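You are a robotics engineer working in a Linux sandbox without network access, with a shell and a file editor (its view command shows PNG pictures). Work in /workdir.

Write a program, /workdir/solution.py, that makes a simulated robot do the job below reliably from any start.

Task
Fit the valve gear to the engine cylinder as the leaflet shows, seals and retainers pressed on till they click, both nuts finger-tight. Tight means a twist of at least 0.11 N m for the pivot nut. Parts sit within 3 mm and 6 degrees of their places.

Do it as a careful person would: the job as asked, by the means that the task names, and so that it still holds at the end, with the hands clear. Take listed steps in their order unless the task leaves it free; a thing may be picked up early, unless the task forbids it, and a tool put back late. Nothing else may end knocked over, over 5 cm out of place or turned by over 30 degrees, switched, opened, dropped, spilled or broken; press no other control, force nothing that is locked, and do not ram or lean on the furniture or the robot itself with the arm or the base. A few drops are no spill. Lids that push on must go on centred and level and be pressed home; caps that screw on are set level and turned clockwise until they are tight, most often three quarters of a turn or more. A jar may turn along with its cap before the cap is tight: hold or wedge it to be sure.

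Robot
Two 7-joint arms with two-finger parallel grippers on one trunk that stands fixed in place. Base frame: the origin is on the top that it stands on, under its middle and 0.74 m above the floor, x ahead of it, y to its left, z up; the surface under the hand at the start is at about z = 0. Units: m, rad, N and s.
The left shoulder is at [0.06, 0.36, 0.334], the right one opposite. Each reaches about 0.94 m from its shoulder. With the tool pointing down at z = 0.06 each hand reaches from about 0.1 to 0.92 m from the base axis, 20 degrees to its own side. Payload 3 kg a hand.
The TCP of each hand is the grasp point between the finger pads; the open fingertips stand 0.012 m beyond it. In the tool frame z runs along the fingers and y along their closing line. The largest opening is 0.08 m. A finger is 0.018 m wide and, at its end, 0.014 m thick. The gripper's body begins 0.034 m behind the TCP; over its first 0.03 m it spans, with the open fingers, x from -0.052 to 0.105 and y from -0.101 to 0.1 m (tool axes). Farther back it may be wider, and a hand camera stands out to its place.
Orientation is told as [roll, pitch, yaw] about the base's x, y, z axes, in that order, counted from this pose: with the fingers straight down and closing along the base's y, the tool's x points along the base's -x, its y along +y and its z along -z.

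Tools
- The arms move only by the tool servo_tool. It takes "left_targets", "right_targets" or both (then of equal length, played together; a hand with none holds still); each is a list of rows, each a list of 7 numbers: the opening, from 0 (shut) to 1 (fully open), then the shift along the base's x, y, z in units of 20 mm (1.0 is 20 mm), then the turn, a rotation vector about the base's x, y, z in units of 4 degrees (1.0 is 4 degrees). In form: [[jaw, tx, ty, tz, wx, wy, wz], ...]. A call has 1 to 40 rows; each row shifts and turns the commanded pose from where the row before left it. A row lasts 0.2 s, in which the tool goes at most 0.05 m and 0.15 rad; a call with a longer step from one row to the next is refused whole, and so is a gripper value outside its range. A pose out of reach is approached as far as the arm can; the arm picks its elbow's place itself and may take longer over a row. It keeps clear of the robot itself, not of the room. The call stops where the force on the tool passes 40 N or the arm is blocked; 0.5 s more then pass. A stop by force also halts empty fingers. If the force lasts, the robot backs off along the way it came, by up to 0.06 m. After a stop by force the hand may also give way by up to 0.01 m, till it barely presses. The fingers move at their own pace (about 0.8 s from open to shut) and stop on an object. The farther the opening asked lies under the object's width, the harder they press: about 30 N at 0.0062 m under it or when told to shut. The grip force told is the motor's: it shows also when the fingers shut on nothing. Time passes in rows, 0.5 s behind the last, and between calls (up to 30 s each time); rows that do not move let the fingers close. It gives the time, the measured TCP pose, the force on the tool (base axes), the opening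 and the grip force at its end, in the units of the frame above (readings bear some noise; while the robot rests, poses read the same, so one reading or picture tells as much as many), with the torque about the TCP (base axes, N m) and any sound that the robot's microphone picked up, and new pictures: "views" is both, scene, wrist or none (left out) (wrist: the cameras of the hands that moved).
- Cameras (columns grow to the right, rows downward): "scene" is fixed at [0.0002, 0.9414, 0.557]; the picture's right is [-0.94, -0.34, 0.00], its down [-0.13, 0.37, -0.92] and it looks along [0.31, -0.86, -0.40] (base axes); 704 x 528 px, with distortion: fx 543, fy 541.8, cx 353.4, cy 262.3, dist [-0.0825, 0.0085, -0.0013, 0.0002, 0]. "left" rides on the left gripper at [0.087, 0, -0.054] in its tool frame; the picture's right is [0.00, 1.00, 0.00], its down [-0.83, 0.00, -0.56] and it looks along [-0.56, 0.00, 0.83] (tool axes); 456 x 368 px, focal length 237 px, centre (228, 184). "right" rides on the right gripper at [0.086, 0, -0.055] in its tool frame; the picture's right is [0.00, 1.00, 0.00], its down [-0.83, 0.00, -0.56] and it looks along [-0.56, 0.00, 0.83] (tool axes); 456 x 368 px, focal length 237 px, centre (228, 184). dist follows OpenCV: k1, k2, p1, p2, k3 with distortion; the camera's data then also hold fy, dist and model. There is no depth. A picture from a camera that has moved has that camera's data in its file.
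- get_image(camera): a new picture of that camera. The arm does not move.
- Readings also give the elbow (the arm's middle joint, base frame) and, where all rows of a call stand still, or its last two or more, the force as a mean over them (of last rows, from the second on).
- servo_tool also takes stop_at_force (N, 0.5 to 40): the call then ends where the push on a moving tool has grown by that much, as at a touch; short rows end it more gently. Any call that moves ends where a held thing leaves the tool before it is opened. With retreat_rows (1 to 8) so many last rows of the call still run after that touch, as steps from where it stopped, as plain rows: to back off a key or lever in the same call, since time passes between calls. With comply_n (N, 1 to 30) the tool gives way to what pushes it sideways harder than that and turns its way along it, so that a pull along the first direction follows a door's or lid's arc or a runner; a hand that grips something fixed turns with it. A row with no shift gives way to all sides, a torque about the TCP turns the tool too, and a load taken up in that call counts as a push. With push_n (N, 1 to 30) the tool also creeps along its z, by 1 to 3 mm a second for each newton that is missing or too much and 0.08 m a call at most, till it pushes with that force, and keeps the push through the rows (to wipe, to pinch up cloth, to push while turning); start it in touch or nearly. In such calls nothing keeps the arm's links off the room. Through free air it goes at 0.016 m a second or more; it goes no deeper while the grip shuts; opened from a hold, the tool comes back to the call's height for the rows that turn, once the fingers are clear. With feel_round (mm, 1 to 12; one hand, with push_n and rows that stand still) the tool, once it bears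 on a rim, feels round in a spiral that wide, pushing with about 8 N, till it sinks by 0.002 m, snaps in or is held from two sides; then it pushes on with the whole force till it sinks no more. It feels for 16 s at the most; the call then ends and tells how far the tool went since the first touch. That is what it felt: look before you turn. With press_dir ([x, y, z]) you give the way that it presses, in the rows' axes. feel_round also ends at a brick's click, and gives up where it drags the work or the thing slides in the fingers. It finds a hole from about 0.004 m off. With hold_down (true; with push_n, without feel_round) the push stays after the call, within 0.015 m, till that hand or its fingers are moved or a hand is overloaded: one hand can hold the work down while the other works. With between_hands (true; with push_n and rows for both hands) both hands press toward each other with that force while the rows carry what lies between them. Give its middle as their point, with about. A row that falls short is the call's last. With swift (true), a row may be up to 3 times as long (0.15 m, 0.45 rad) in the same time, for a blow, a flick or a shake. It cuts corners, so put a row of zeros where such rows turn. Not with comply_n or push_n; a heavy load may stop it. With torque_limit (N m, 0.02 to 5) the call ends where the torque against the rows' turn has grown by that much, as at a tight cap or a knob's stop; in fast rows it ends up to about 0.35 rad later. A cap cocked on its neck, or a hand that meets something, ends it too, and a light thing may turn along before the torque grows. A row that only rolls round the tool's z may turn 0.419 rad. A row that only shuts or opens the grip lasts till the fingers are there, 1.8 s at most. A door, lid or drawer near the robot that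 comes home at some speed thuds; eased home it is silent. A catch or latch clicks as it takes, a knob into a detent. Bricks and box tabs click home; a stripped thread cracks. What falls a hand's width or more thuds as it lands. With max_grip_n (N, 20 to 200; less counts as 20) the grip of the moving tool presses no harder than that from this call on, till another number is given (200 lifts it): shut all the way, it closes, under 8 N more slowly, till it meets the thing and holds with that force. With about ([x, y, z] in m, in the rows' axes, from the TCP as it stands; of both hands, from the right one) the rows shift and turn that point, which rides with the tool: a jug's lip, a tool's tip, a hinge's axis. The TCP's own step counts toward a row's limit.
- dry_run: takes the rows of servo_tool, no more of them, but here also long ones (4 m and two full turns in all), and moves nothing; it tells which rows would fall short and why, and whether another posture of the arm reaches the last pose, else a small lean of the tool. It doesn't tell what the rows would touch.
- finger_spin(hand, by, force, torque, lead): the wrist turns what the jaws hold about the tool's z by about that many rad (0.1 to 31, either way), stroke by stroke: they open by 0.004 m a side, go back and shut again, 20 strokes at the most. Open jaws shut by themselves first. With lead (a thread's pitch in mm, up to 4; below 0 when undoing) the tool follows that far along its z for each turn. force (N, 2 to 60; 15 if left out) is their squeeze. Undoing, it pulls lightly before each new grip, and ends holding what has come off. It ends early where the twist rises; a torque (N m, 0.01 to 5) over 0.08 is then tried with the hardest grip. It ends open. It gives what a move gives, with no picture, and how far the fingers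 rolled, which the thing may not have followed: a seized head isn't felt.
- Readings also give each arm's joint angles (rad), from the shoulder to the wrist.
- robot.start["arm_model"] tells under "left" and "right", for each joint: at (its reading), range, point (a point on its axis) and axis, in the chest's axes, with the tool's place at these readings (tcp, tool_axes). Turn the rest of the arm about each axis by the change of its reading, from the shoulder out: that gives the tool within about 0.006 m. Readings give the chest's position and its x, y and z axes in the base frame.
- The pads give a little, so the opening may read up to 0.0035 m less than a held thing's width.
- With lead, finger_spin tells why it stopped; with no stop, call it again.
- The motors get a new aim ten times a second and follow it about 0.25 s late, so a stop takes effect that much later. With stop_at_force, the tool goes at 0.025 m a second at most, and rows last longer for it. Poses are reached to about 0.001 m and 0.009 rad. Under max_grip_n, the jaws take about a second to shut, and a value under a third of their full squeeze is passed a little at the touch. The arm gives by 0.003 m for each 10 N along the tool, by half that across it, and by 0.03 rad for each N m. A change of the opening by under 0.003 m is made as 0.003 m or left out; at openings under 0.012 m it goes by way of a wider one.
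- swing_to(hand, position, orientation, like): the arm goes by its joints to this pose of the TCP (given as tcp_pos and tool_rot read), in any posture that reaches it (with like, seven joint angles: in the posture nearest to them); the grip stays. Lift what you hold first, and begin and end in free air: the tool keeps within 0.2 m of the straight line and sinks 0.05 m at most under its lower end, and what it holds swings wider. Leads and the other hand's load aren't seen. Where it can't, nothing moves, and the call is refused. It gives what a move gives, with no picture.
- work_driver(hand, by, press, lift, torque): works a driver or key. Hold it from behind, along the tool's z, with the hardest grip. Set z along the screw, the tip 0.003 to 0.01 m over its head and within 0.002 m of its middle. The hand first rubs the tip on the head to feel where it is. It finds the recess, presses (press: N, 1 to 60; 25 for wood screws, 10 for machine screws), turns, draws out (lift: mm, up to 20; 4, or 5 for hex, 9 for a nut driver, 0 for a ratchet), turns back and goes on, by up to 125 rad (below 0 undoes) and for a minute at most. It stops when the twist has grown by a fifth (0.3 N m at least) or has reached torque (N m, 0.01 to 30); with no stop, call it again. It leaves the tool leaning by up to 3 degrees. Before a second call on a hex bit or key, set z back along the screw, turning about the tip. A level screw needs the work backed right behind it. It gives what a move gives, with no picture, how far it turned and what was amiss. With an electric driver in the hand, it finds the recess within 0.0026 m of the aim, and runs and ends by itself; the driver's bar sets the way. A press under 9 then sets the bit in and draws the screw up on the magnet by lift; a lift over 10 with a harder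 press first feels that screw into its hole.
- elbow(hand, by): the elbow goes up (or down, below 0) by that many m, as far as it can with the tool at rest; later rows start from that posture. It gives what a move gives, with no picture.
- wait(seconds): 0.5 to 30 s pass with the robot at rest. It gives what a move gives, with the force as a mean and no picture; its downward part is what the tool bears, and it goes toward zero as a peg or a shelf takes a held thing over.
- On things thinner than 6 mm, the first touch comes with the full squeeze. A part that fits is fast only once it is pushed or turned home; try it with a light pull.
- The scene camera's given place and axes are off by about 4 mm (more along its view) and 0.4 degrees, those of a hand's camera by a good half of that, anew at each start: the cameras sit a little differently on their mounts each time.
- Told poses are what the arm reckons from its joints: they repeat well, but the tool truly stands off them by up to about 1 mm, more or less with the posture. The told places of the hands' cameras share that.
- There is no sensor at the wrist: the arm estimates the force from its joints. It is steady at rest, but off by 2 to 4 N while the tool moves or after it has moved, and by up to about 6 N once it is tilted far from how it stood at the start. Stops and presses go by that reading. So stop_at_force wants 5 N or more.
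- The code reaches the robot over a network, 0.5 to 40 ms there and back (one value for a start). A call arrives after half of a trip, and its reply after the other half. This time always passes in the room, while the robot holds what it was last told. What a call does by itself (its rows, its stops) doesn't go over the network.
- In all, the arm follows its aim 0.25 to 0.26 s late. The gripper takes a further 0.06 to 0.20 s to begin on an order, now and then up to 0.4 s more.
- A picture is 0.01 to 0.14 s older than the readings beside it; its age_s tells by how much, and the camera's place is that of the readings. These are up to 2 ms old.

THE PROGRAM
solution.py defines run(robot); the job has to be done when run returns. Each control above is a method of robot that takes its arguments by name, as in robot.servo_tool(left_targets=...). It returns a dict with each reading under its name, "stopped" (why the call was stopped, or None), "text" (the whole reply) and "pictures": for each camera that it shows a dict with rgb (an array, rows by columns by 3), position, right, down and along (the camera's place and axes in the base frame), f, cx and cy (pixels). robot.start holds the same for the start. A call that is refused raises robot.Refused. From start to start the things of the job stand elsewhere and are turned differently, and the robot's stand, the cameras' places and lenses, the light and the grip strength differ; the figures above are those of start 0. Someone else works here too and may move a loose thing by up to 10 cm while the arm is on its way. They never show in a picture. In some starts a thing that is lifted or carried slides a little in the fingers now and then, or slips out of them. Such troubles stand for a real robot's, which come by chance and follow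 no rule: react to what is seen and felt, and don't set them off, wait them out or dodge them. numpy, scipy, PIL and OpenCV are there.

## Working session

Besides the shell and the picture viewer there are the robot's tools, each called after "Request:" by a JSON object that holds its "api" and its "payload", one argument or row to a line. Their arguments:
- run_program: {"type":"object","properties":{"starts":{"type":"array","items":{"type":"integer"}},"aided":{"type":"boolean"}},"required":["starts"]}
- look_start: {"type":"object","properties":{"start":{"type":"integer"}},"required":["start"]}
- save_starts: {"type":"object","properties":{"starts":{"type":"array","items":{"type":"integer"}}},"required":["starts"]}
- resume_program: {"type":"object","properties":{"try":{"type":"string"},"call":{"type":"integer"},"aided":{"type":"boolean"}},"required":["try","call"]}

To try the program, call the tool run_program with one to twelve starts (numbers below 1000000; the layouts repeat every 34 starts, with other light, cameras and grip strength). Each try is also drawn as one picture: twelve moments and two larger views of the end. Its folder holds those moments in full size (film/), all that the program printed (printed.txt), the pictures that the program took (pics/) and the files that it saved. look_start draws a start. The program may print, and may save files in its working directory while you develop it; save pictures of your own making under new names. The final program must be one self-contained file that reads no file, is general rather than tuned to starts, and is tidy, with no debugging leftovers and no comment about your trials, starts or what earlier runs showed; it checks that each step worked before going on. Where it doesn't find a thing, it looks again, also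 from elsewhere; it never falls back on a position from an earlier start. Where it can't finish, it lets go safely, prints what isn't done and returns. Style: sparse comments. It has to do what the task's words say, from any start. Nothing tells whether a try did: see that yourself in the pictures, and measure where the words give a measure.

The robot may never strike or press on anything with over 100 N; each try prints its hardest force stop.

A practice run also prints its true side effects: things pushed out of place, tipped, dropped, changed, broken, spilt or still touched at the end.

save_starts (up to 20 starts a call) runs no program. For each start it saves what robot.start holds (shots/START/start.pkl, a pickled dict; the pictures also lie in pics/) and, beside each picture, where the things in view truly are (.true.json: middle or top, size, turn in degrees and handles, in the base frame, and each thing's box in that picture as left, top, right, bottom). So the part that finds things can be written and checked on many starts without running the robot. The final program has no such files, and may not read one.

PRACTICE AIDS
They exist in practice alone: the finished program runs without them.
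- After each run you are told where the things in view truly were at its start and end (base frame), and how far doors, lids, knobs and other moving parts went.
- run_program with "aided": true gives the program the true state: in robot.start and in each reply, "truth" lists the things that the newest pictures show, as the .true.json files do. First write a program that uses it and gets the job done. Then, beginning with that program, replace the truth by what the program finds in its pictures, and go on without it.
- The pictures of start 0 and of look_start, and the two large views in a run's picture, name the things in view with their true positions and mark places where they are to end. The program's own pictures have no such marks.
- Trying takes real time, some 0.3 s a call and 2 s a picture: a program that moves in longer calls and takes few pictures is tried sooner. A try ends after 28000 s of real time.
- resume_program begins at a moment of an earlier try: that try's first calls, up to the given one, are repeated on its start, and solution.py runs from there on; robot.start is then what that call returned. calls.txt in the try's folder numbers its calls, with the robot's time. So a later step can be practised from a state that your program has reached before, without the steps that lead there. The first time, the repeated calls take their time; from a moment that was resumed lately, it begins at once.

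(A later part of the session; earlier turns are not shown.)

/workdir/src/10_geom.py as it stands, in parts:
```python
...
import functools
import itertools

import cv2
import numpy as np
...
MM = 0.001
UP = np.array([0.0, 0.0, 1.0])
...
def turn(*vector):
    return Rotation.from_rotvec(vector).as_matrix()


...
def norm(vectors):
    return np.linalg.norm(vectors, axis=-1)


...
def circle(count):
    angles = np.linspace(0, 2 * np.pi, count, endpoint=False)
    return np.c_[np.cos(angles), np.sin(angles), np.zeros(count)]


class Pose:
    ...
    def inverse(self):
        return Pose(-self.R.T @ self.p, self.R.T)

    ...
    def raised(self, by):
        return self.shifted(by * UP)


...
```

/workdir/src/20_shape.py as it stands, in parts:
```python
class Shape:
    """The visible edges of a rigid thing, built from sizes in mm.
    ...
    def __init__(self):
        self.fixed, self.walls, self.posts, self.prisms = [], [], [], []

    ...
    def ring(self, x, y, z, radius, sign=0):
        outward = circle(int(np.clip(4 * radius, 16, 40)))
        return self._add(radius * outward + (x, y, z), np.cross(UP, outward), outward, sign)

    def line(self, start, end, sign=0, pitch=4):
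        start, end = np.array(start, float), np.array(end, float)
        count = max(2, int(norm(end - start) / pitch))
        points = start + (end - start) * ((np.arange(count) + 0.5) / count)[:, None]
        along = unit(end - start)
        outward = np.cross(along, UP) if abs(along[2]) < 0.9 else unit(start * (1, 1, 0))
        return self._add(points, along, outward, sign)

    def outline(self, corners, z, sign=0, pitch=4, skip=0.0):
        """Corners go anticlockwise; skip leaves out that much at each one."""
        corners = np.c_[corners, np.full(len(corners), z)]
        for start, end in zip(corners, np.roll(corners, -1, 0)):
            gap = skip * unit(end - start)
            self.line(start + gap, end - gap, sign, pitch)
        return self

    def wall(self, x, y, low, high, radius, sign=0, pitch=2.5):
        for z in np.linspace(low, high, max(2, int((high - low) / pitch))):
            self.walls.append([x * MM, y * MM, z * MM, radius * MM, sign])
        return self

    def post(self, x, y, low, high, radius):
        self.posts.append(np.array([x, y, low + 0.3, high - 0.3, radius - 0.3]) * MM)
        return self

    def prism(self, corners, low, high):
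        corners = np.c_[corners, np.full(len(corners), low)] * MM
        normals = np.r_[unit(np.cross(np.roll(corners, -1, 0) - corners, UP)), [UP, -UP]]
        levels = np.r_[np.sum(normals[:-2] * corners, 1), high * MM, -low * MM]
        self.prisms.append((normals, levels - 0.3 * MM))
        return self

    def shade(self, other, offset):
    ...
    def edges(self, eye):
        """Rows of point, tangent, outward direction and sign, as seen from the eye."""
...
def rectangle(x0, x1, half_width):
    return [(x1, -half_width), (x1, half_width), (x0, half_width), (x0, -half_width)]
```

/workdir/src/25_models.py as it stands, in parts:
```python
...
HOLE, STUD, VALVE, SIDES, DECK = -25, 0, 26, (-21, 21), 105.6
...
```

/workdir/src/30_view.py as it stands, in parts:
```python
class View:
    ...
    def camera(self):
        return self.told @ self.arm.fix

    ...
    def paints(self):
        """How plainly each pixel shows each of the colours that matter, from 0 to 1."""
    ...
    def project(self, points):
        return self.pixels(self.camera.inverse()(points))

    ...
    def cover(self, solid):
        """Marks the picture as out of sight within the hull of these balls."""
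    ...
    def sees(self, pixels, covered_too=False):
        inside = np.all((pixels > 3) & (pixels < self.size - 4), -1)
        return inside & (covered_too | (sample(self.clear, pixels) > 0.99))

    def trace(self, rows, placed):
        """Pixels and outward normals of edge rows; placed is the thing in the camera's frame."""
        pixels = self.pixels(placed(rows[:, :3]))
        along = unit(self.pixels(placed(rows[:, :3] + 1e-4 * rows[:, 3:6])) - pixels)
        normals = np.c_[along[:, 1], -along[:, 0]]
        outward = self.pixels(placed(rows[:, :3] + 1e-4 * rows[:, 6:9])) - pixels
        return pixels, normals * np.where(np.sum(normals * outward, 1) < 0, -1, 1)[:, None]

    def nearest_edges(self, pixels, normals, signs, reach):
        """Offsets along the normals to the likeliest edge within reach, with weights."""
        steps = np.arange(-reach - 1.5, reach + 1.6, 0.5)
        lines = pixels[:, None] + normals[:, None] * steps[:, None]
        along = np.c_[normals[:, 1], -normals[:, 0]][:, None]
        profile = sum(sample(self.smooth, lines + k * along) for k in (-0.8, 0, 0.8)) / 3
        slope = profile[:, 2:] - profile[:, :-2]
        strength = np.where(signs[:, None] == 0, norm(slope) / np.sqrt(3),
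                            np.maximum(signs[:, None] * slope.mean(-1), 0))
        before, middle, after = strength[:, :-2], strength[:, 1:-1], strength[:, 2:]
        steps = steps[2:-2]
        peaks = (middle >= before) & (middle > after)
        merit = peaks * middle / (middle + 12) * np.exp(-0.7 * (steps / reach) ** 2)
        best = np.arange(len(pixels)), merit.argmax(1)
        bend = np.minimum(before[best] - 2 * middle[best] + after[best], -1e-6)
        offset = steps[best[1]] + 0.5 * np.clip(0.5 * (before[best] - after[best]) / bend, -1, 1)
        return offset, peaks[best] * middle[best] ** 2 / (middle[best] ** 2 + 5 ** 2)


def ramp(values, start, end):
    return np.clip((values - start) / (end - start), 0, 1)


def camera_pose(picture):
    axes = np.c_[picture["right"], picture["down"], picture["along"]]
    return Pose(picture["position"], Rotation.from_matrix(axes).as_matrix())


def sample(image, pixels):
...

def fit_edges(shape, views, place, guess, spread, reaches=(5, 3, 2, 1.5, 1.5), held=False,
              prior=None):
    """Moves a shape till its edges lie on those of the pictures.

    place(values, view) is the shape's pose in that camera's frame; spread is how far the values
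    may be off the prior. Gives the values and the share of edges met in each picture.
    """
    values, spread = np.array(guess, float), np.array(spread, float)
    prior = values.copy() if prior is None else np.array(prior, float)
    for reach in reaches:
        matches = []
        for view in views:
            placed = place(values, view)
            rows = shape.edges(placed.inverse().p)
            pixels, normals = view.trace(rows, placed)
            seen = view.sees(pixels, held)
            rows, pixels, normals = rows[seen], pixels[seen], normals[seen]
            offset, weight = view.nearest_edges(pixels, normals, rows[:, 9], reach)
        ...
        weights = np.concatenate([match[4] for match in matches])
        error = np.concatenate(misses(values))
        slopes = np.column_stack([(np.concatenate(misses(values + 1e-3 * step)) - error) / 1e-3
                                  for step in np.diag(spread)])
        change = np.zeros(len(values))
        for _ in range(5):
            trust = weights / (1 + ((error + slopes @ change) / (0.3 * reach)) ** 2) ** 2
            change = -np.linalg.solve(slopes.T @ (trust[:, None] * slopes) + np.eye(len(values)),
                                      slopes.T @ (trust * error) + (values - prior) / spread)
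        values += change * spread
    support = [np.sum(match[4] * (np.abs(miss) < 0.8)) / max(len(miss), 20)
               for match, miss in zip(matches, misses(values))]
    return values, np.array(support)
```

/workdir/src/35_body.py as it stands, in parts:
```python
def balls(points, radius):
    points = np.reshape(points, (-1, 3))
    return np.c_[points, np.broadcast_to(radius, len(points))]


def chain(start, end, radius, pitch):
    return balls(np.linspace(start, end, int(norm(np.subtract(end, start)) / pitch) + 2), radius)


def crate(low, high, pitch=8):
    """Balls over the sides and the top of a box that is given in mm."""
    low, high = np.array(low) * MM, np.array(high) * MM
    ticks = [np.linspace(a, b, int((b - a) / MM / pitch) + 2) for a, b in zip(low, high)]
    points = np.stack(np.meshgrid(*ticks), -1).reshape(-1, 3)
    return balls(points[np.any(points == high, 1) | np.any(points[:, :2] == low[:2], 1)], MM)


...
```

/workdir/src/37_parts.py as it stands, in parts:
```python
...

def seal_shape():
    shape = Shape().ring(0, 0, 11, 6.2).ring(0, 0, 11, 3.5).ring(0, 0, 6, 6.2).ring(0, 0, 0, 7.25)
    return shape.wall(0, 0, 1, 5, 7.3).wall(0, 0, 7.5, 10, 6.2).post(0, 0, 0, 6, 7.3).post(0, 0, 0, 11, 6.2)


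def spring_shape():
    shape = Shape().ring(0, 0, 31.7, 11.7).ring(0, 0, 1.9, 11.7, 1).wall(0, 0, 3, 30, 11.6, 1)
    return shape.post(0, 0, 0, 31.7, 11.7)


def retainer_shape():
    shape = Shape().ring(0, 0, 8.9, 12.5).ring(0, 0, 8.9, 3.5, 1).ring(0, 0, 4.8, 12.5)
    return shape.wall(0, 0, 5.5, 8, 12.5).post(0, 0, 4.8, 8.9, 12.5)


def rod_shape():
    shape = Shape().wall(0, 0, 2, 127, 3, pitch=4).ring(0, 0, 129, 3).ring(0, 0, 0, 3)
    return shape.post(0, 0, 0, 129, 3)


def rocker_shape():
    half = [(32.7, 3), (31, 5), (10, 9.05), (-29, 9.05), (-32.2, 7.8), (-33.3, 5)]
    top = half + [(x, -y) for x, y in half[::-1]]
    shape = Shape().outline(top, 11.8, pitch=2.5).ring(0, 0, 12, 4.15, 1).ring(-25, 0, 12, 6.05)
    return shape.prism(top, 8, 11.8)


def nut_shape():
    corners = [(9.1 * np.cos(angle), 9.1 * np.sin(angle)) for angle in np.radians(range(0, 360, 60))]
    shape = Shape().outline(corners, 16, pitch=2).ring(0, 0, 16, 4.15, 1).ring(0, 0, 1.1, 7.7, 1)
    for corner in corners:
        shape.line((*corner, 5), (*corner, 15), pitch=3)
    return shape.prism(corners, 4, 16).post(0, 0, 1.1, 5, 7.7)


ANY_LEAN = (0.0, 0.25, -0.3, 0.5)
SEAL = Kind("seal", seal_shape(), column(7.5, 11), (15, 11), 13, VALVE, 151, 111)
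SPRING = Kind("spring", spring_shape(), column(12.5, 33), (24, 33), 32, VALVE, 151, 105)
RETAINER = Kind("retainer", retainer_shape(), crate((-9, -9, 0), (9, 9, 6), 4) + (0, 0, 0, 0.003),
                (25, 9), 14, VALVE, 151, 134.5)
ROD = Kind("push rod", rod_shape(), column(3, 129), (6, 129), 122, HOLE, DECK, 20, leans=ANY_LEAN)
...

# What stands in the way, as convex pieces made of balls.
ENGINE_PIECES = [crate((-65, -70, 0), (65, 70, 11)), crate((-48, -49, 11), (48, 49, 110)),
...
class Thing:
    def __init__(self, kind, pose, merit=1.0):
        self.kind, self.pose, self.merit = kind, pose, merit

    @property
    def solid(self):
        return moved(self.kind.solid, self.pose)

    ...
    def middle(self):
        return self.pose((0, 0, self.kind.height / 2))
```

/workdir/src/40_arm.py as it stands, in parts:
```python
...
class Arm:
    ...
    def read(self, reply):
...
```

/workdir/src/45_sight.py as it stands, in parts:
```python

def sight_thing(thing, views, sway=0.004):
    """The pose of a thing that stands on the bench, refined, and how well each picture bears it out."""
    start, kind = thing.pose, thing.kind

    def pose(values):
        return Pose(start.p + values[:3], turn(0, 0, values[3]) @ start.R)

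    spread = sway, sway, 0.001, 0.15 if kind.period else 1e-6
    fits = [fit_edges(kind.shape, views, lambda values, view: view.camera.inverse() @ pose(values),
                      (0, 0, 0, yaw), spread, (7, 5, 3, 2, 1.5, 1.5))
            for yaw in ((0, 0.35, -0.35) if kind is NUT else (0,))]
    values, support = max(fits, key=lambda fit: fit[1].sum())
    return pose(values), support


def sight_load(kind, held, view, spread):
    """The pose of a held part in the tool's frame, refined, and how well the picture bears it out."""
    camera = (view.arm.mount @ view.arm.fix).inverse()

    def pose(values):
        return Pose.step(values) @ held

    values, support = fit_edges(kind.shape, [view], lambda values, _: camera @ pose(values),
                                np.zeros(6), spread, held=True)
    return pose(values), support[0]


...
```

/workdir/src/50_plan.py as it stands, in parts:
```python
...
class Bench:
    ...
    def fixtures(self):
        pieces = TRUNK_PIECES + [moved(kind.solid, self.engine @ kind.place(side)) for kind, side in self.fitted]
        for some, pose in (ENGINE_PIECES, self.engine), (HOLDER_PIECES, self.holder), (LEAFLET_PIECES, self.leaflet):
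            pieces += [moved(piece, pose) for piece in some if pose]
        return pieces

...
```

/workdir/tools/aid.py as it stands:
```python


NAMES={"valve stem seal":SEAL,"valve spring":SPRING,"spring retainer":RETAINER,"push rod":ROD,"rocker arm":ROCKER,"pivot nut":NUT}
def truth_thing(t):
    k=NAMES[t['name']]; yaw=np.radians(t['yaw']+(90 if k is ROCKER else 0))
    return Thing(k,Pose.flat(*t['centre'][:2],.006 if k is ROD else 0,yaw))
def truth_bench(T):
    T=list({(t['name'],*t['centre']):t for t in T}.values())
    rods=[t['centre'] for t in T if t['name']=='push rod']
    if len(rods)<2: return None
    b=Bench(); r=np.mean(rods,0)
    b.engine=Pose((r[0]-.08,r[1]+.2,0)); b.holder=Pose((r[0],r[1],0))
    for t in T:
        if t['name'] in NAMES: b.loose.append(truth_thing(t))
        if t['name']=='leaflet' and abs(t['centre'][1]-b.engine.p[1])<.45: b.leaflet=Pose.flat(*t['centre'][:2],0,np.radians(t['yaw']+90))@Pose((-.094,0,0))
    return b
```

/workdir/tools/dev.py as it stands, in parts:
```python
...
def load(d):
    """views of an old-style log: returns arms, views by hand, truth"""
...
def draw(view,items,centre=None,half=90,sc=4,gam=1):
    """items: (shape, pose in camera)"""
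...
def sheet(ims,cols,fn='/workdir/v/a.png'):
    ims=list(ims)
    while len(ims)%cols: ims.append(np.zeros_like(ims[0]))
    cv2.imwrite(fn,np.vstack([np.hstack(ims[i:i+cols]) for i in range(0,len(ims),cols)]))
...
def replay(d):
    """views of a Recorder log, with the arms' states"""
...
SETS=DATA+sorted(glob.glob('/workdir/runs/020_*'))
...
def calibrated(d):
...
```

Request:
{"api": "run_program", "payload": {
  "starts": [16],
  "aided": true
}}

```text
start 16: the program ran to its end; ended at 110 s after 81 calls; force stops 0; side effects: none; picture: runs/023_start16/film.png
truly, at the start (base frame, m): valve spring middle [0.372, 0.389, 0.017], turned -91.0 degrees; push rod middle [0.42, 0.104, 0.071], turned -90.0 degrees; rocker arm middle [0.44, 0.41, 0.007], turned 28.0 degrees; valve spring middle [0.244, 0.394, 0.017], turned 168.0 degrees; push rod middle [0.42, 0.056, 0.071], turned -90.0 degrees; rocker arm middle [0.287, 0.129, 0.007], turned -155.0 degrees; valve stem seal middle [0.371, 0.52, 0.006], turned -72.0 degrees; spring retainer middle [0.304, 0.426, 0.005], turned -10.0 degrees; pivot nut middle [0.221, 0.038, 0.008], turned 45.0 degrees; valve stem seal middle [0.235, 0.265, 0.006], turned 25.0 degrees; spring retainer middle [0.449, 0.292, 0.005], turned 41.0 degrees; pivot nut middle [0.319, -0.083, 0.008], turned 63.0 degrees; leaflet middle [0.629, 0.384, 0.133], turned -89.0 degrees; input shaft middle [0.425, -0.175, 0.052], turned -90.0 degrees
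truly, at the end (base frame, m): valve spring middle [0.372, 0.389, 0.017], turned -91.0 degrees; push rod middle [0.42, 0.104, 0.071], turned -90.0 degrees; rocker arm middle [0.44, 0.409, 0.007], turned 28.0 degrees; valve spring middle [0.244, 0.394, 0.017], turned 168.0 degrees; push rod middle [0.42, 0.056, 0.071], turned -90.0 degrees; rocker arm middle [0.287, 0.129, 0.007], turned -155.0 degrees; valve stem seal middle [0.371, 0.52, 0.006], turned -72.0 degrees; spring retainer middle [0.304, 0.426, 0.005], turned -10.0 degrees; pivot nut middle [0.221, 0.038, 0.008], turned 75.0 degrees; valve stem seal middle [0.235, 0.265, 0.006], turned 25.0 degrees; spring retainer middle [0.449, 0.292, 0.005], turned 41.0 degrees; pivot nut middle [0.319, -0.083, 0.008], turned 63.0 degrees; drive pulley middle [0.265, -0.15, 0.008], turned -90.0 degrees; dowel pin middle [0.372, -0.175, 0.023], turned -90.0 degrees; input shaft middle [0.425, -0.175, 0.052], turned -90.0 degrees; push cap middle [0.302, -0.24, 0.007], turned -90.0 degrees
```

```bash
cd /workdir && cat > /tmp/s11.py <<'E'
exec(open('/workdir/tools/dev.py').read())
ims=[]
for d in sys.argv[1:]:
  st,log=pickle.load(open(d+'/rec.pkl','rb'))
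  for n,k,o in log:
    if 'held' in o:
        p=o['pictures']['scene']; C=camera_pose(p); l=C.inverse()(o['held'][1]); c=(l[:2]/l[2]*p['f']+(p['cx'],p['cy'])).astype(int)
        h=150 if 'rocker' in o['held'][0] else 75
        im=p['rgb'][c[1]-h:c[1]+h,c[0]-h:c[0]+h,::-1]; ims.append(cv2.resize(im,(400,400),interpolation=cv2.INTER_CUBIC)); print(o['held'][0],round(l[2],3),end='; ')
sheet(ims,4)
E
python3 /tmp/s11.py runs/022_start16 runs/023_start16
```

```text
seal 0.132; seal 0.132; spring 0.112; spring 0.111; retainer 0.132; retainer 0.131; push rod 0.131; push rod 0.151; push rod 0.162; rocker arm 0.13; rocker arm 0.13; nut 0.124; nut 0.125; 
```

View /workdir/v/a.png

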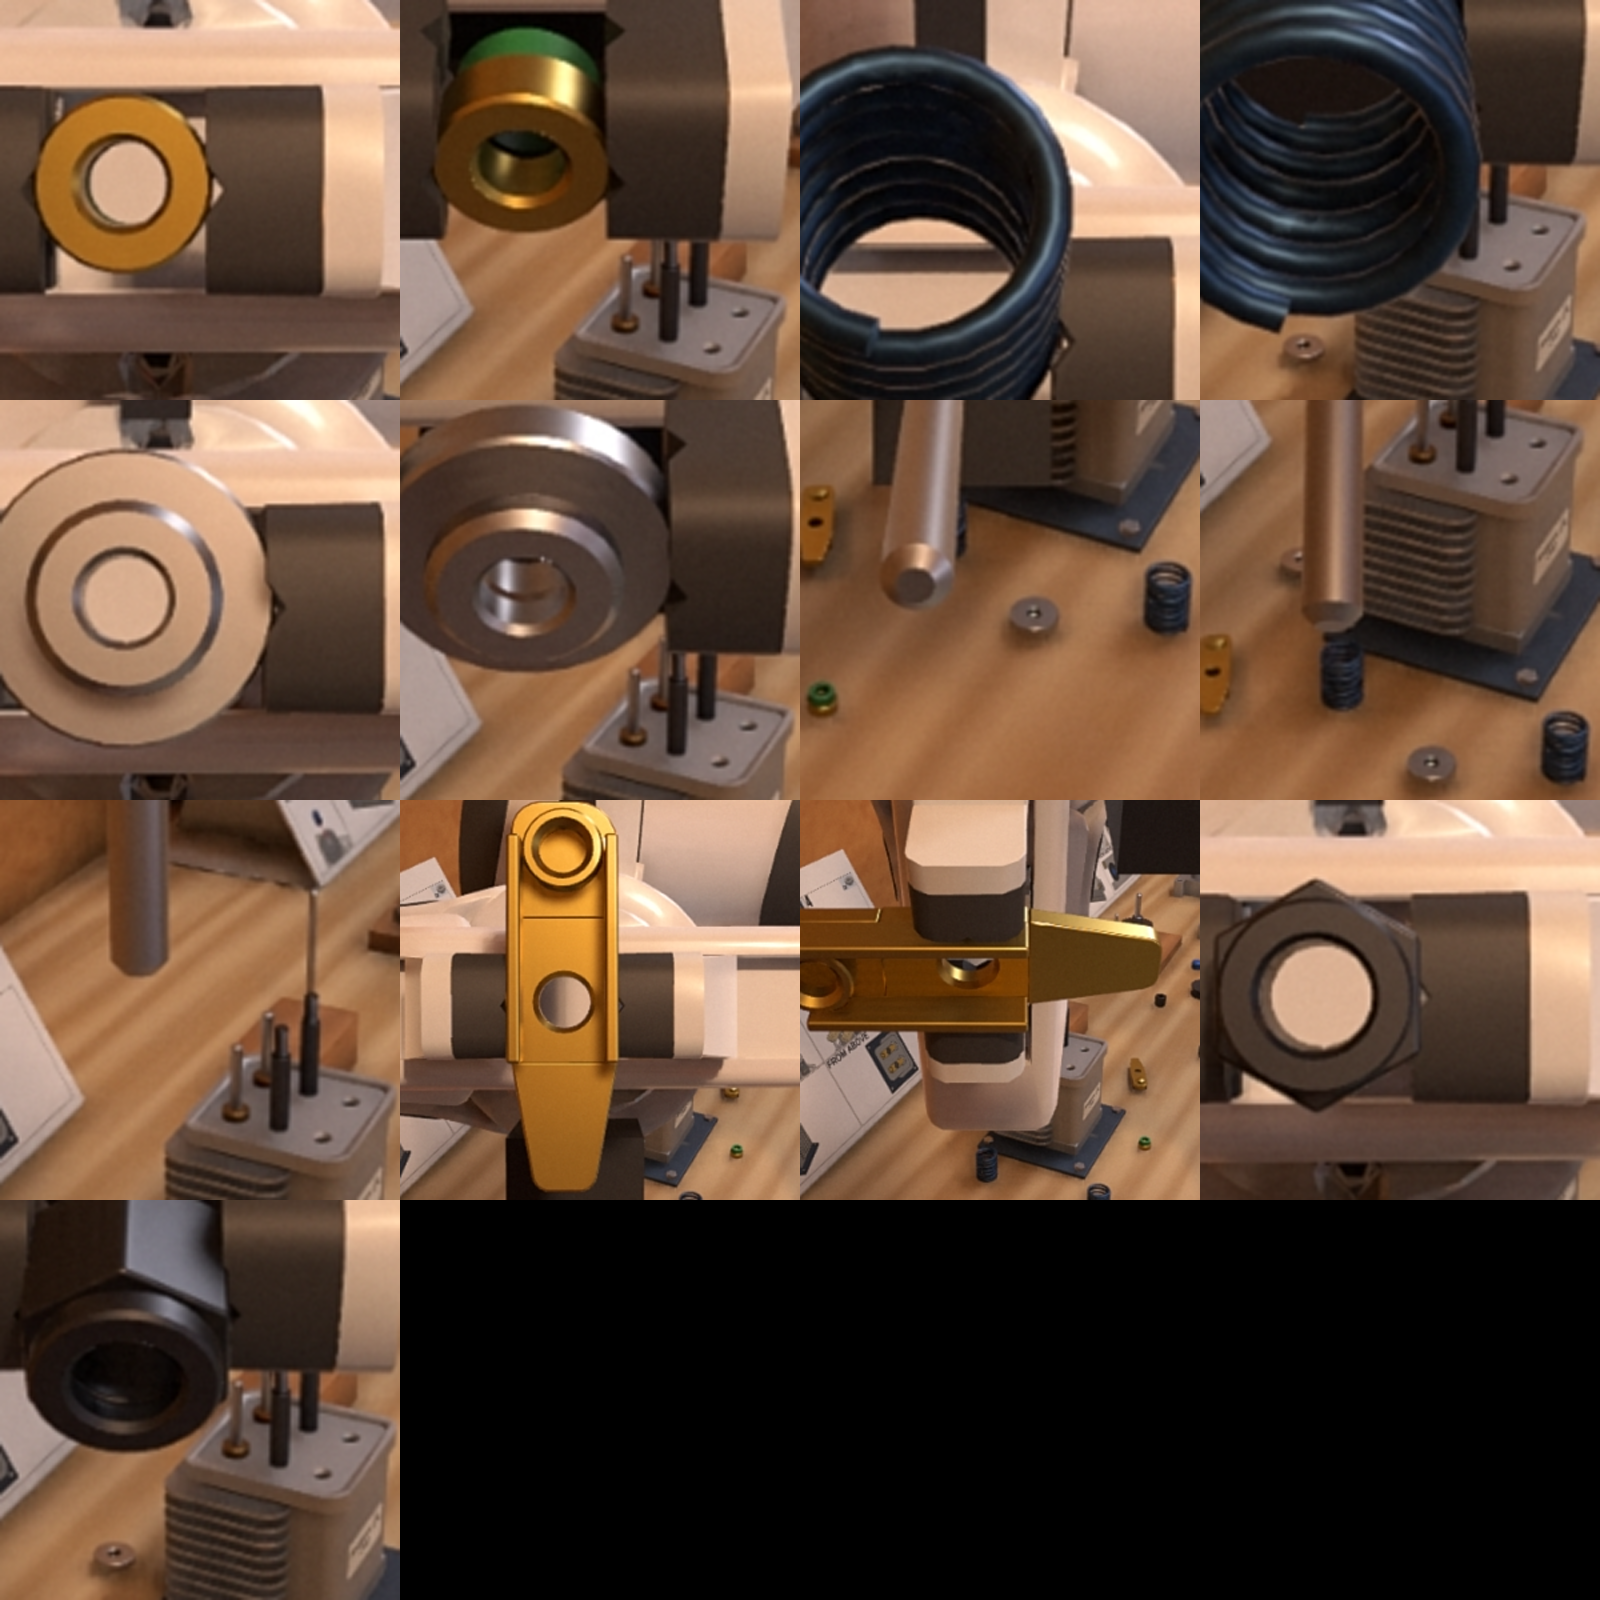

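```bash
cd /workdir && python3 - <<'E'
p='src/20_shape.py'; s=open(p).read()
s=s.replace("self.fixed, self.walls, self.posts, self.prisms = [], [], [], []","self.fixed, self.walls, self.posts, self.prisms, self.hulls = [], [], [], [], []")
s=s.replace('''        self.posts.append(np.array([x, y, low + 0.3, high - 0.3, radius - 0.3]) * MM)
''','''        self.posts.append(np.array([x, y, low + 0.3, high - 0.3, radius - 0.3]) * MM)
        self.hulls.append(np.vstack([radius * circle(16) + (x, y, z) for z in (low, high)]) * MM)
''')
s=s.replace('''        self.prisms.append((normals, levels - 0.3 * MM))
''','''        self.prisms.append((normals, levels - 0.3 * MM))
        self.hulls.append(np.r_[corners, corners + (high - low) * MM * UP])
''')
open(p,'w').write(s)
p='src/37_parts.py'; s=open(p).read()
b=s.index('# What stands in the way')
s='''

def seal_shape():
    shape = Shape().ring(0, 0, 11, 6.2).ring(0, 0, 11, 3.5).ring(0, 0, 6, 6.2).ring(0, 0, 0, 7.25)
    shape.ring(0, 0, 0, 4.1).wall(0, 0, 1, 5, 7.3).wall(0, 0, 7.5, 10, 6.2)
    return shape.post(0, 0, 6, 11, 6.2).post(0, 0, 0, 6, 7.3)


def spring_shape():
    shape = Shape().ring(0, 0, 31.7, 11.7).ring(0, 0, 1.9, 11.7, 1).wall(0, 0, 3, 30, 11.6, 1)
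    return shape.post(0, 0, 0, 31.7, 11.7)


def retainer_shape():
    shape = Shape().ring(0, 0, 8.9, 12.5).ring(0, 0, 8.9, 3.5, 1).ring(0, 0, 4.8, 12.5)
    shape.ring(0, 0, 0, 7.1).ring(0, 0, 0, 3.9).wall(0, 0, 5.5, 8, 12.5).wall(0, 0, 1.5, 4, 8)
    return shape.post(0, 0, 4.8, 8.9, 12.5).post(0, 0, 0, 5.4, 7.3)


def rod_shape():
    shape = Shape().wall(0, 0, 2, 127, 3, pitch=4).ring(0, 0, 129, 3).ring(0, 0, 0, 3)
    return shape.post(0, 0, 0, 129, 3)


def rocker_shape():
    half = [(32.7, 3), (31, 5), (10, 9.05), (-29, 9.05), (-32.2, 7.8), (-33.3, 5)]
    top = half + [(x, -y) for x, y in half[::-1]]
    shape = Shape().outline(top, 11.8, pitch=2.5).ring(0, 0, 12, 4.15, 1).ring(-25, 0, 12, 6.05)
    shape.ring(0, 0, 8.3, 4.4, 1).ring(-25, 0, 2, 6.3).prism(top, 8.4, 11.8).post(-25, 0, 11, 15, 3.5)
    for y in (-9, 9):
        shape.line((-27, y, 0), (10, y, 0)).line((10, y, 0), (10, y, 8), pitch=2.5)
        shape.prism([(x, across + 0.9 * y) for x, across in rectangle(-27, 10, 0.9)], 0, 9)
    return shape


def nut_shape():
    corners = 9.1 * circle(6)[:, :2]
    shape = Shape().outline(corners, 16, pitch=2).ring(0, 0, 16, 4.15, 1).ring(0, 0, 1.1, 7.7, 1)
    shape.outline(corners, 4.3, 1, pitch=3).ring(0, 0, 0, 4.5, 1)
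    for corner in corners:
        shape.line((*corner, 5), (*corner, 15), pitch=3)
    return shape.prism(corners, 4.3, 16).post(0, 0, 0.6, 5, 7.5)


def column(radius, height):
    return chain((0, 0, radius * MM / 2), (0, 0, (height - 0.7 * radius) * MM), radius * MM, 0.004)


class Kind:
    """A sort of part, with its foot at the origin. Sizes are given in mm.

    From afar it is a patch of the first of its paints. It may lie rolled about its x by any of
    rolls (degrees), and looks the same after a turn about its z by period (0: after any turn).
    It is gripped with the TCP at hold above its foot and goes on the post at seat, where its foot
    meets the post at the height entry and ends at the height rest.
    """

    def __init__(self, name, shape, solid, size, paints, patch, rolls, period, hold, seat, entry, rest):
        self.name, self.shape, self.solid, self.paints, self.patch = name, shape, solid, paints, patch
        self.rolls, self.period = np.radians(rolls), np.radians(period)
        self.width, self.height = np.array(size) * MM
        self.hold, self.seat, self.entry, self.rest = np.array([hold, seat, entry, rest]) * MM
        self.corners, self.middle = np.vstack(shape.hulls), self.height / 2 * UP

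    def place(self, side, height=None):
        return Pose((self.seat, side * MM, self.rest if height is None else height))

    def lying(self, spot, yaw=0.0, roll=0.0):
        """Its pose on the bench, with its middle over the spot."""
        axes = turn(0, 0, yaw) @ turn(roll, 0, 0)
        return Pose(spot - (*(axes @ self.middle)[:2], np.min(self.corners @ axes[2])), axes)


SEAL = Kind("seal", seal_shape(), column(7.5, 11), (15, 11), ("green", "brass"), (10, 10),
            rolls=(0, 90, 180), period=0, hold=13, seat=VALVE, entry=151, rest=111)
SPRING = Kind("spring", spring_shape(), column(12.5, 33), (24, 33), ("dark",), (24, 24),
              rolls=(0, 90), period=0, hold=32, seat=VALVE, entry=151, rest=105)
RETAINER = Kind("retainer", retainer_shape(), balls(np.r_[8.5 * circle(12), [(0, 0, 0)]] * MM + 0.005 * UP, 0.0045),
                (25, 9), ("steel",), (22, 22),
                rolls=(0, 90, 180), period=0, hold=14, seat=VALVE, entry=151, rest=134.5)
ROD = Kind("push rod", rod_shape(), column(3, 129), (6, 129), ("steel",), (125, 6),
           rolls=(90,), period=0, hold=122, seat=HOLE, entry=DECK, rest=20)
ROCKER = Kind("rocker arm", rocker_shape(), crate((-32, -8, 0), (32, 8, 13), 5), (18, 15), ("brass",), (62, 16),
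              rolls=(0, 90, -90, 180), period=360, hold=15, seat=STUD, entry=167, rest=142.5)
NUT = Kind("nut", nut_shape(), column(9, 16), (16, 16), ("dark",), (14, 14),
           rolls=(0, 90, 180), period=60, hold=21, seat=STUD, entry=167, rest=154)
KINDS = SEAL, SPRING, RETAINER, ROD, ROCKER, NUT

'''+s[b:]
s=s.replace('''    def __init__(self, kind, pose, merit=1.0):
        self.kind, self.pose, self.merit = kind, pose, merit
''','''    def __init__(self, kind, pose):
        self.kind, self.pose = kind, pose
''').replace("return self.pose((0, 0, self.kind.height / 2))","return self.pose(self.kind.middle)")
open(p,'w').write(s)
p='src/45_sight.py'; s=open(p).read()
a=s.index('def sight_thing'); b=s.index('def sight_load')
s=s[:a]+'''def sight_thing(thing, views, sway=0.004, twist=0.15, tilt=1e-6, lift=0.001):
    """The part with its pose refined, and how well each picture's edges bear that out."""
    kind, middle = thing.kind, thing.middle

    def pose(values):
        axes = turn(*values[3:]) @ thing.pose.R
        return Pose(middle + values[:3] - axes @ kind.middle, axes)

    values, support = fit_edges(kind.shape, views, lambda values, view: view.camera.inverse() @ pose(values),
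                                np.zeros(6), (sway, sway, lift, tilt, tilt, twist), (7, 5, 3, 2, 1.5, 1.5))
    return Thing(kind, pose(values)), support


def overlap(thing, view):
    """How well the part's paints cover its outline in the picture, and nothing more."""
    kind = thing.kind
    hulls = [thing.pose(hull) for hull in kind.shape.hulls]
    labels = np.zeros(view.clear.shape, np.uint8)
    for index in np.argsort([-norm(hull.mean(0) - view.camera.p) for hull in hulls]):
        corners = cv2.convexHull(np.int32(8 * np.clip(view.project(hulls[index]), -2000, 2000)))
        cv2.fillConvexPoly(labels, corners, int(index % len(kind.paints)) + 1, shift=3)
    around = (cv2.dilate(labels, np.ones((17, 17))) > 0) & (labels == 0)
    met = spilt = 0.0
    for label, name in enumerate(kind.paints, 1):
        paint = view.paints[name] * view.clear
        met, spilt = met + paint[labels == label].sum(), spilt + paint[around].sum()
    return met / (view.clear[labels > 0].sum() + spilt + 10)


def ways_to_lie(thing, views):
    """For each way in which the part may lie, its merit and its likeliest pose; the best first."""
    kind, ranking = thing.kind, []
    for roll in kind.rolls:
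        if kind in (ROD, ROCKER):
            yaws = thing.pose.yaw + np.array([0, np.pi])
        else:
            yaws = np.arange(0, 6.2, np.pi / 5) if np.sin(roll) > 0.5 else np.arange(0, kind.period + 0.01, 0.36)
        fits = [sight_thing(Thing(kind, kind.lying(thing.middle * (1, 1, 0), yaw, roll)), views, twist=0.2, tilt=0.02)
                for yaw in yaws]
        ranking.append(max(((support.mean() + np.mean([overlap(fit, view) for view in views]), fit)
                            for fit, support in fits), key=lambda option: option[0]))
    return sorted(ranking, key=lambda option: -option[0])


'''+s[b:]
open(p,'w').write(s)
E
cat >> tools/dev.py <<'E'
def rollof(t): return int(round(np.degrees(np.arctan2(t.pose.R[2,1],t.pose.R[2,2]))))
E
cat > /tmp/s12.py <<'E'
exec(open('/workdir/tools/dev.py').read())
import time
d='/workdir/runs/020_start55'
arms,V,log=replay(d); V0,T,b=calibrated(d)
for h in arms: arms[h].fix=[v for v in V0 if v.arm.name==h][0].arm.fix
marks=[(i,k) for i,(n,k,o) in enumerate(log) if n=='mark' and k[0]=='inspect']; ims=[]
for (i,k),(j,_) in zip(marks,marks[1:]+[(10**6,0)]):
    W=[v for v in V if i<v.i<j]
    if not W: continue
    for v in W:
        v.paints
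        for p in b.fixtures(): v.cover(p)
    kind=NAMES[k[1]]; th=Thing(kind,kind.lying((b.engine.p+k[2]*MM)*(1,1,0)+(.002,-.002,0),np.radians(k[4]+90)))
    t0=time.time(); R=ways_to_lie(th,W)
    print(kind.name,k[3],[(rollof(t),round(m,2)) for m,t in R],(R[0][1].middle-b.engine.p)*1000-k[2],round(time.time()-t0,1))
    ims+=[draw(v,[(kind.shape,v.camera.inverse()@R[0][1].pose)],kind.middle,50,3) for v in W]
sheet(ims,6)
for d in SETS[::3]:
    V,T,b=calibrated(d); out=d[-7:]
    for t in T:
        if t['name'] in NAMES and t['name']!='push rod':
            th=truth_thing(t); W=sorted([v for v in V if v.sees(v.project(th.solid[:,:3])).all()],key=lambda v:norm(v.camera.p-th.middle))[:3]
            if W:
                R=ways_to_lie(th,W); out+=' |%s%d %d %.2f %.2f'%(th.kind.name[:3],len(W),rollof(R[0][1]),R[0][0],R[0][0]-R[1][0])
    print(out)
E
OMP_NUM_THREADS=1 python3 /tmp/s12.py
```

```text
spring 0 [(0, np.float64(1.61)), (90, np.float64(0.83))] [-0.1  -0.36 -1.4 ] 0.1
rocker arm 32 [(180, np.float64(1.25)), (0, np.float64(1.17)), (90, np.float64(0.76)), (-90, np.float64(0.69))] [ 1.76  0.26 -8.28] 0.1
spring 90 [(90, np.float64(1.03)), (0, np.float64(0.82))] [ 0.86  0.21 -0.53] 0.1
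rocker arm 0 [(0, np.float64(1.51)), (180, np.float64(1.23)), (-90, np.float64(0.9)), (90, np.float64(0.88))] [2.01 0.74 0.51] 0.1
seal 90 [(90, np.float64(1.4)), (180, np.float64(0.84)), (0, np.float64(0.66))] [0.85 0.66 0.18] 0.2
retainer 0 [(0, np.float64(1.51)), (-180, np.float64(1.13)), (90, np.float64(0.71))] [-0.52  0.17 -0.9 ] 0.2
nut 90 [(90, np.float64(1.06)), (0, np.float64(0.94)), (-180, np.float64(0.86))] [-0.35 -0.28  0.12] 0.2
seal 0 [(0, np.float64(0.99)), (90, np.float64(0.8)), (180, np.float64(0.61))] [ 2.18 -1.62 -0.37] 0.2
retainer 90 [(90, np.float64(0.71)), (-180, np.float64(0.48)), (0, np.float64(0.39))] [ 0.29 -1.79 -0.82] 0.2
nut 0 [(0, np.float64(1.31)), (180, np.float64(1.13)), (90, np.float64(0.92))] [ 1.23  0.17 -0.48] 0.2
_start1 |spr3 0 1.41 0.35 |roc3 0 1.48 0.10 |spr3 0 1.65 0.74 |roc3 0 1.74 0.23 |sea3 0 1.37 0.50 |ret3 0 1.41 0.38 |nut3 0 1.28 0.22 |sea3 0 1.40 0.46 |ret3 0 1.36 0.21 |nut3 0 1.30 0.24
start12 |spr3 0 1.53 0.48 |roc3 0 1.51 0.28 |spr3 1 1.57 0.38 |roc3 0 1.59 0.09 |sea3 0 1.34 0.50 |sea3 0 1.34 0.34 |ret3 0 0.68 0.09 |nut3 0 0.77 0.07 |nut3 0 1.21 0.19 |ret3 0 1.41 0.19
start18 |spr3 0 1.63 0.54 |roc3 0 1.63 0.24 |spr3 0 1.59 0.54 |sea3 0 1.43 0.54 |nut3 0 1.15 0.30 |sea3 0 1.29 0.35 |ret3 0 1.39 0.31 |nut3 0 1.23 0.18 |roc3 0 1.64 0.19 |ret3 0 1.31 0.20
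start31 |spr3 0 1.41 0.37 |roc3 0 1.53 0.36 |spr3 0 1.48 0.50 |roc3 0 1.55 0.27 |sea3 0 1.02 0.30 |ret3 0 1.25 0.34 |nut3 0 1.21 0.25 |sea3 0 1.07 0.21 |ret3 0 1.27 0.17 |nut3 0 1.02 0.22
start34 |spr3 1 1.24 0.24 |roc3 0 1.44 0.20 |spr3 0 1.45 0.42 |roc3 0 1.44 0.22 |sea3 0 1.19 0.44 |ret3 0 1.26 0.21 |nut3 0 0.97 0.13 |sea3 0 1.11 0.36 |ret2 0 0.99 0.11 |nut3 0 0.75 0.15
```

View /workdir/v/a.png

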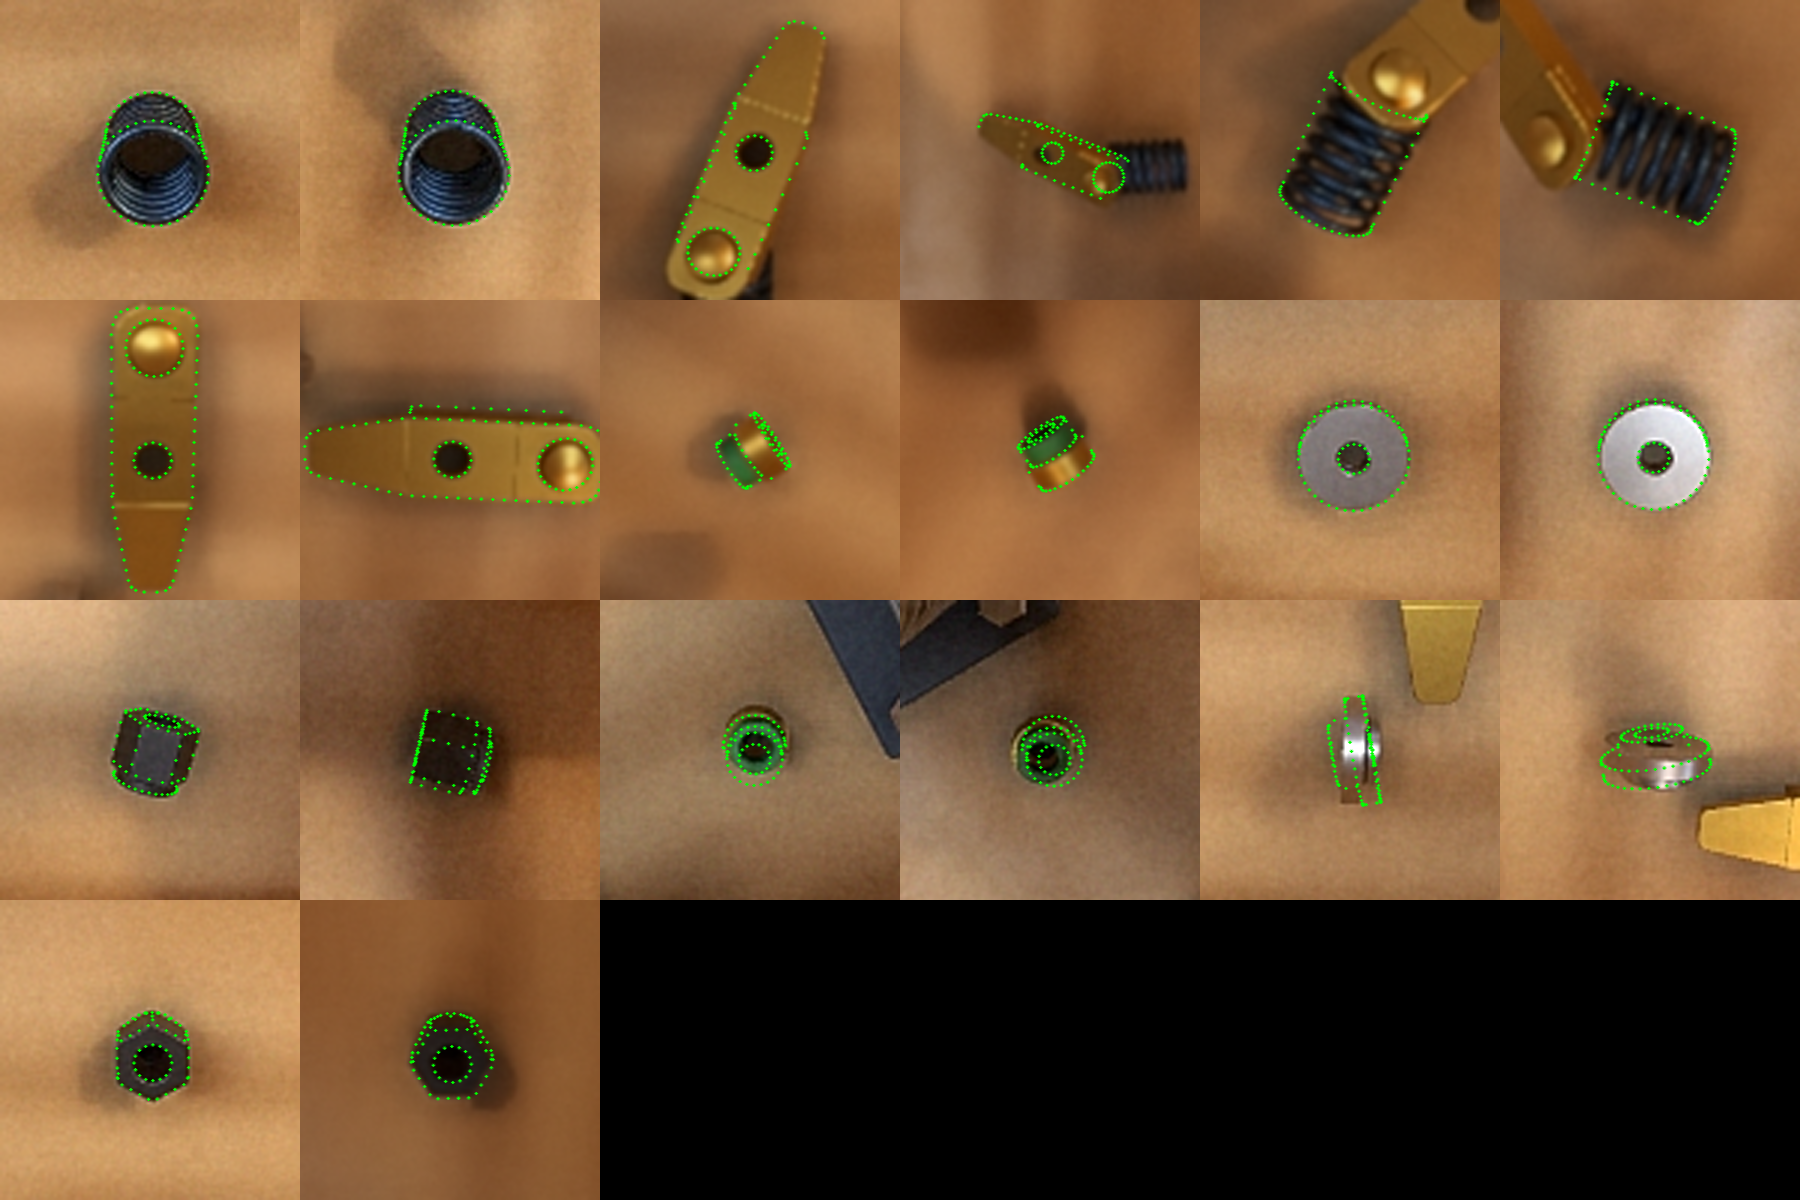

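```bash
cd /workdir && python3 - <<'E'
p='src/30_view.py'; s=open(p).read()
s=s.replace('''def fit_edges(shape''','''def likeliest_values(shape, views, place, guess, spread, held=False, count=400):
    """Of many values round the guess, those that put the shape's edges on the strongest slopes."""
    trials = np.random.default_rng(0).normal(size=(count, len(guess))) * np.linspace(0, 1, count)[:, None] ** 0.5
    merit = -0.01 * np.sum(trials ** 2, 1)
    for view in views:
        placed = place(guess, view)
        rows = shape.edges(placed.inverse().p)
        pixels, normals = view.trace(rows, placed)
        moves = [view.pixels(place(guess + 0.01 * step, view)(rows[:, :3])) - pixels for step in np.diag(spread)]
        pixels = pixels + np.tensordot(trials, moves, 1) / 0.01
        slope = sample(view.smooth, pixels + 0.8 * normals) - sample(view.smooth, pixels - 0.8 * normals)
        strength = steepness(slope, rows[:, 9])
        merit += np.sum(view.sees(pixels, held) * strength / (strength + 15), 1) / max(len(rows), 20)
    return guess + trials[merit.argmax()] * spread


def fit_edges(shape''')
s=s.replace('''        strength = np.where(signs[:, None] == 0, norm(slope) / np.sqrt(3),
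                            np.maximum(signs[:, None] * slope.mean(-1), 0))
''','''        strength = steepness(slope, signs[:, None])
''')
s=s.replace('''def ramp(''','''def steepness(slopes, signs):
    return np.where(signs == 0, norm(slopes) / np.sqrt(3), np.maximum(signs * slopes.mean(-1), 0))


def ramp(''')
s=s.replace('''def fit_edges(shape, views, place, guess, spread, reaches=(5, 3, 2, 1.5, 1.5), held=False,
              prior=None):''','''def fit_edges(shape, views, place, guess, spread, reaches=(3, 2, 1.5, 1.5), held=False, search=False):''')
s=s.replace('''    values, spread = np.array(guess, float), np.array(spread, float)
    prior = values.copy() if prior is None else np.array(prior, float)
''','''    guess, spread = np.array(guess, float), np.array(spread, float)
    values = likeliest_values(shape, views, place, guess, spread, held) if search else guess.copy()
''').replace("(values - prior) / spread","(values - guess) / spread").replace("may be off the prior.","may be off the guess.")
open(p,'w').write(s)
p='src/45_sight.py'; s=open(p).read()
s=s.replace("sway=0.004, twist=0.15, tilt=1e-6, lift=0.001","sway=0.003, twist=0.15, tilt=1e-6, lift=0.0007").replace("(sway, sway, lift, tilt, tilt, twist), (7, 5, 3, 2, 1.5, 1.5))","(sway, sway, lift, tilt, tilt, twist), search=True)")
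a=s.index('def ways_to_lie'); b=s.index('def sight_load')
s=s[:a]+'''def judged(thing, views, **leeway):
    thing, support = sight_thing(thing, views, **leeway)
    return support.mean() + np.mean([overlap(thing, view) for view in views]), thing


def ways_to_lie(thing, views):
    """For each way in which the part may lie, its merit and its likeliest pose; the best first."""
    kind, ranking, merit = thing.kind, [], operator.itemgetter(0)
    for roll in kind.rolls:
        if kind in (ROD, ROCKER):
            yaws = thing.pose.yaw + np.array([0, np.pi])
        else:
            yaws = np.arange(0, 6.2, np.pi / 6) if np.sin(roll) > 0.5 else np.arange(0, kind.period + 0.01, 0.36)
        flat = max((judged(Thing(kind, kind.lying(thing.middle * (1, 1, 0), yaw, roll)), views) for yaw in yaws),
                   key=merit)
        propped = flat
        for lift in (0.002, 0.004, 0.004, 0.002):
            score, fit = judged(Thing(kind, propped[1].pose.raised(lift)), views, tilt=0.2, lift=0.004)
            if score - 0.15 > propped[0] and fit.pose(kind.corners)[:, 2].min() > -0.002:
                propped = score - 0.15, fit
        ranking.append(propped)
    return sorted(ranking, key=merit, reverse=True)


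'''+s[b:]
open(p,'w').write(s)
p='src/10_geom.py'; s=open(p).read(); s=s.replace("import itertools\n","import itertools\nimport operator\n"); open(p,'w').write(s)
E
sed -i "s/(rollof(t),round(m,2))/(rollof(t),int(np.degrees(np.arccos(t.pose.R[2,2]))),float(round(m,2)))/" /tmp/s12.py; OMP_NUM_THREADS=1 python3 /tmp/s12.py
```

```text
spring 0 [(0, 0, 1.65), (90, 89, 0.81)] [-0.09 -0.43 -0.99] 0.3
rocker arm 32 [(180, 180, 1.25), (0, 0, 1.14), (-90, 90, 0.84), (90, 89, 0.77)] [ 1.78  0.25 -8.39] 0.5
spring 90 [(90, 89, 1.08), (0, 0, 0.81)] [ 1.62  0.5  -0.57] 0.3
rocker arm 0 [(0, 0, 1.51), (-180, 180, 1.21), (-90, 89, 0.88), (90, 89, 0.76)] [2.06 0.73 0.53] 0.4
seal 90 [(90, 89, 1.41), (-180, 179, 0.8), (0, 0, 0.65)] [0.97 0.6  0.36] 0.4
retainer 0 [(0, 0, 1.51), (177, 165, 1.15), (90, 89, 0.81)] [-0.51  0.16 -0.81] 0.5
nut 90 [(90, 90, 1.07), (0, 0, 0.97), (-180, 179, 0.88)] [-0.31 -0.29  0.03] 0.4
seal 0 [(0, 0, 1.56), (90, 90, 0.93), (180, 180, 0.74)] [ 0.25 -0.23 -0.78] 0.4
retainer 90 [(90, 89, 1.05), (-180, 180, 0.51), (0, 0, 0.41)] [-0.31  0.46 -0.2 ] 0.4
nut 0 [(0, 0, 1.31), (180, 180, 1.11), (90, 89, 0.95)] [ 1.24  0.15 -0.53] 0.4
_start1 |spr3 0 1.41 0.33 |roc3 0 1.47 0.11 |spr3 0 1.64 0.70 |roc3 0 1.74 0.25 |sea3 0 1.38 0.51 |ret3 0 1.41 0.32 |nut3 0 1.29 0.23 |sea3 0 1.40 0.45 |ret3 0 1.34 0.20 |nut3 0 1.31 0.23
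start12 |spr3 0 1.53 0.43 |roc3 0 1.51 0.27 |spr3 0 1.53 0.32 |roc3 0 1.58 0.09 |sea3 0 1.35 0.51 |sea3 0 1.34 0.40 |ret3 0 0.68 0.12 |nut3 0 0.77 0.08 |nut3 0 1.21 0.20 |ret3 0 1.42 0.19
start18 |spr3 0 1.61 0.50 |roc3 0 1.63 0.24 |spr3 0 1.57 0.56 |sea3 0 1.43 0.52 |nut3 0 1.16 0.31 |sea3 0 1.30 0.38 |ret3 0 1.39 0.29 |nut3 0 1.23 0.18 |roc3 0 1.59 0.17 |ret3 0 1.31 0.21
start31 |spr3 0 1.39 0.28 |roc3 0 1.52 0.23 |spr3 0 1.49 0.50 |roc3 0 1.55 0.38 |sea3 0 0.93 0.16 |ret3 0 1.25 0.35 |nut3 0 1.21 0.28 |sea3 0 1.07 0.15 |ret3 0 1.28 0.18 |nut3 0 1.01 0.21
start34 |spr3 6 1.19 0.20 |roc3 0 1.38 0.14 |spr3 0 1.42 0.39 |roc3 0 1.44 0.20 |sea3 0 1.19 0.42 |ret3 0 1.26 0.24 |nut3 0 0.95 0.13 |sea3 0 1.12 0.37 |ret2 0 0.98 0.11 |nut3 0 0.75 0.14
```

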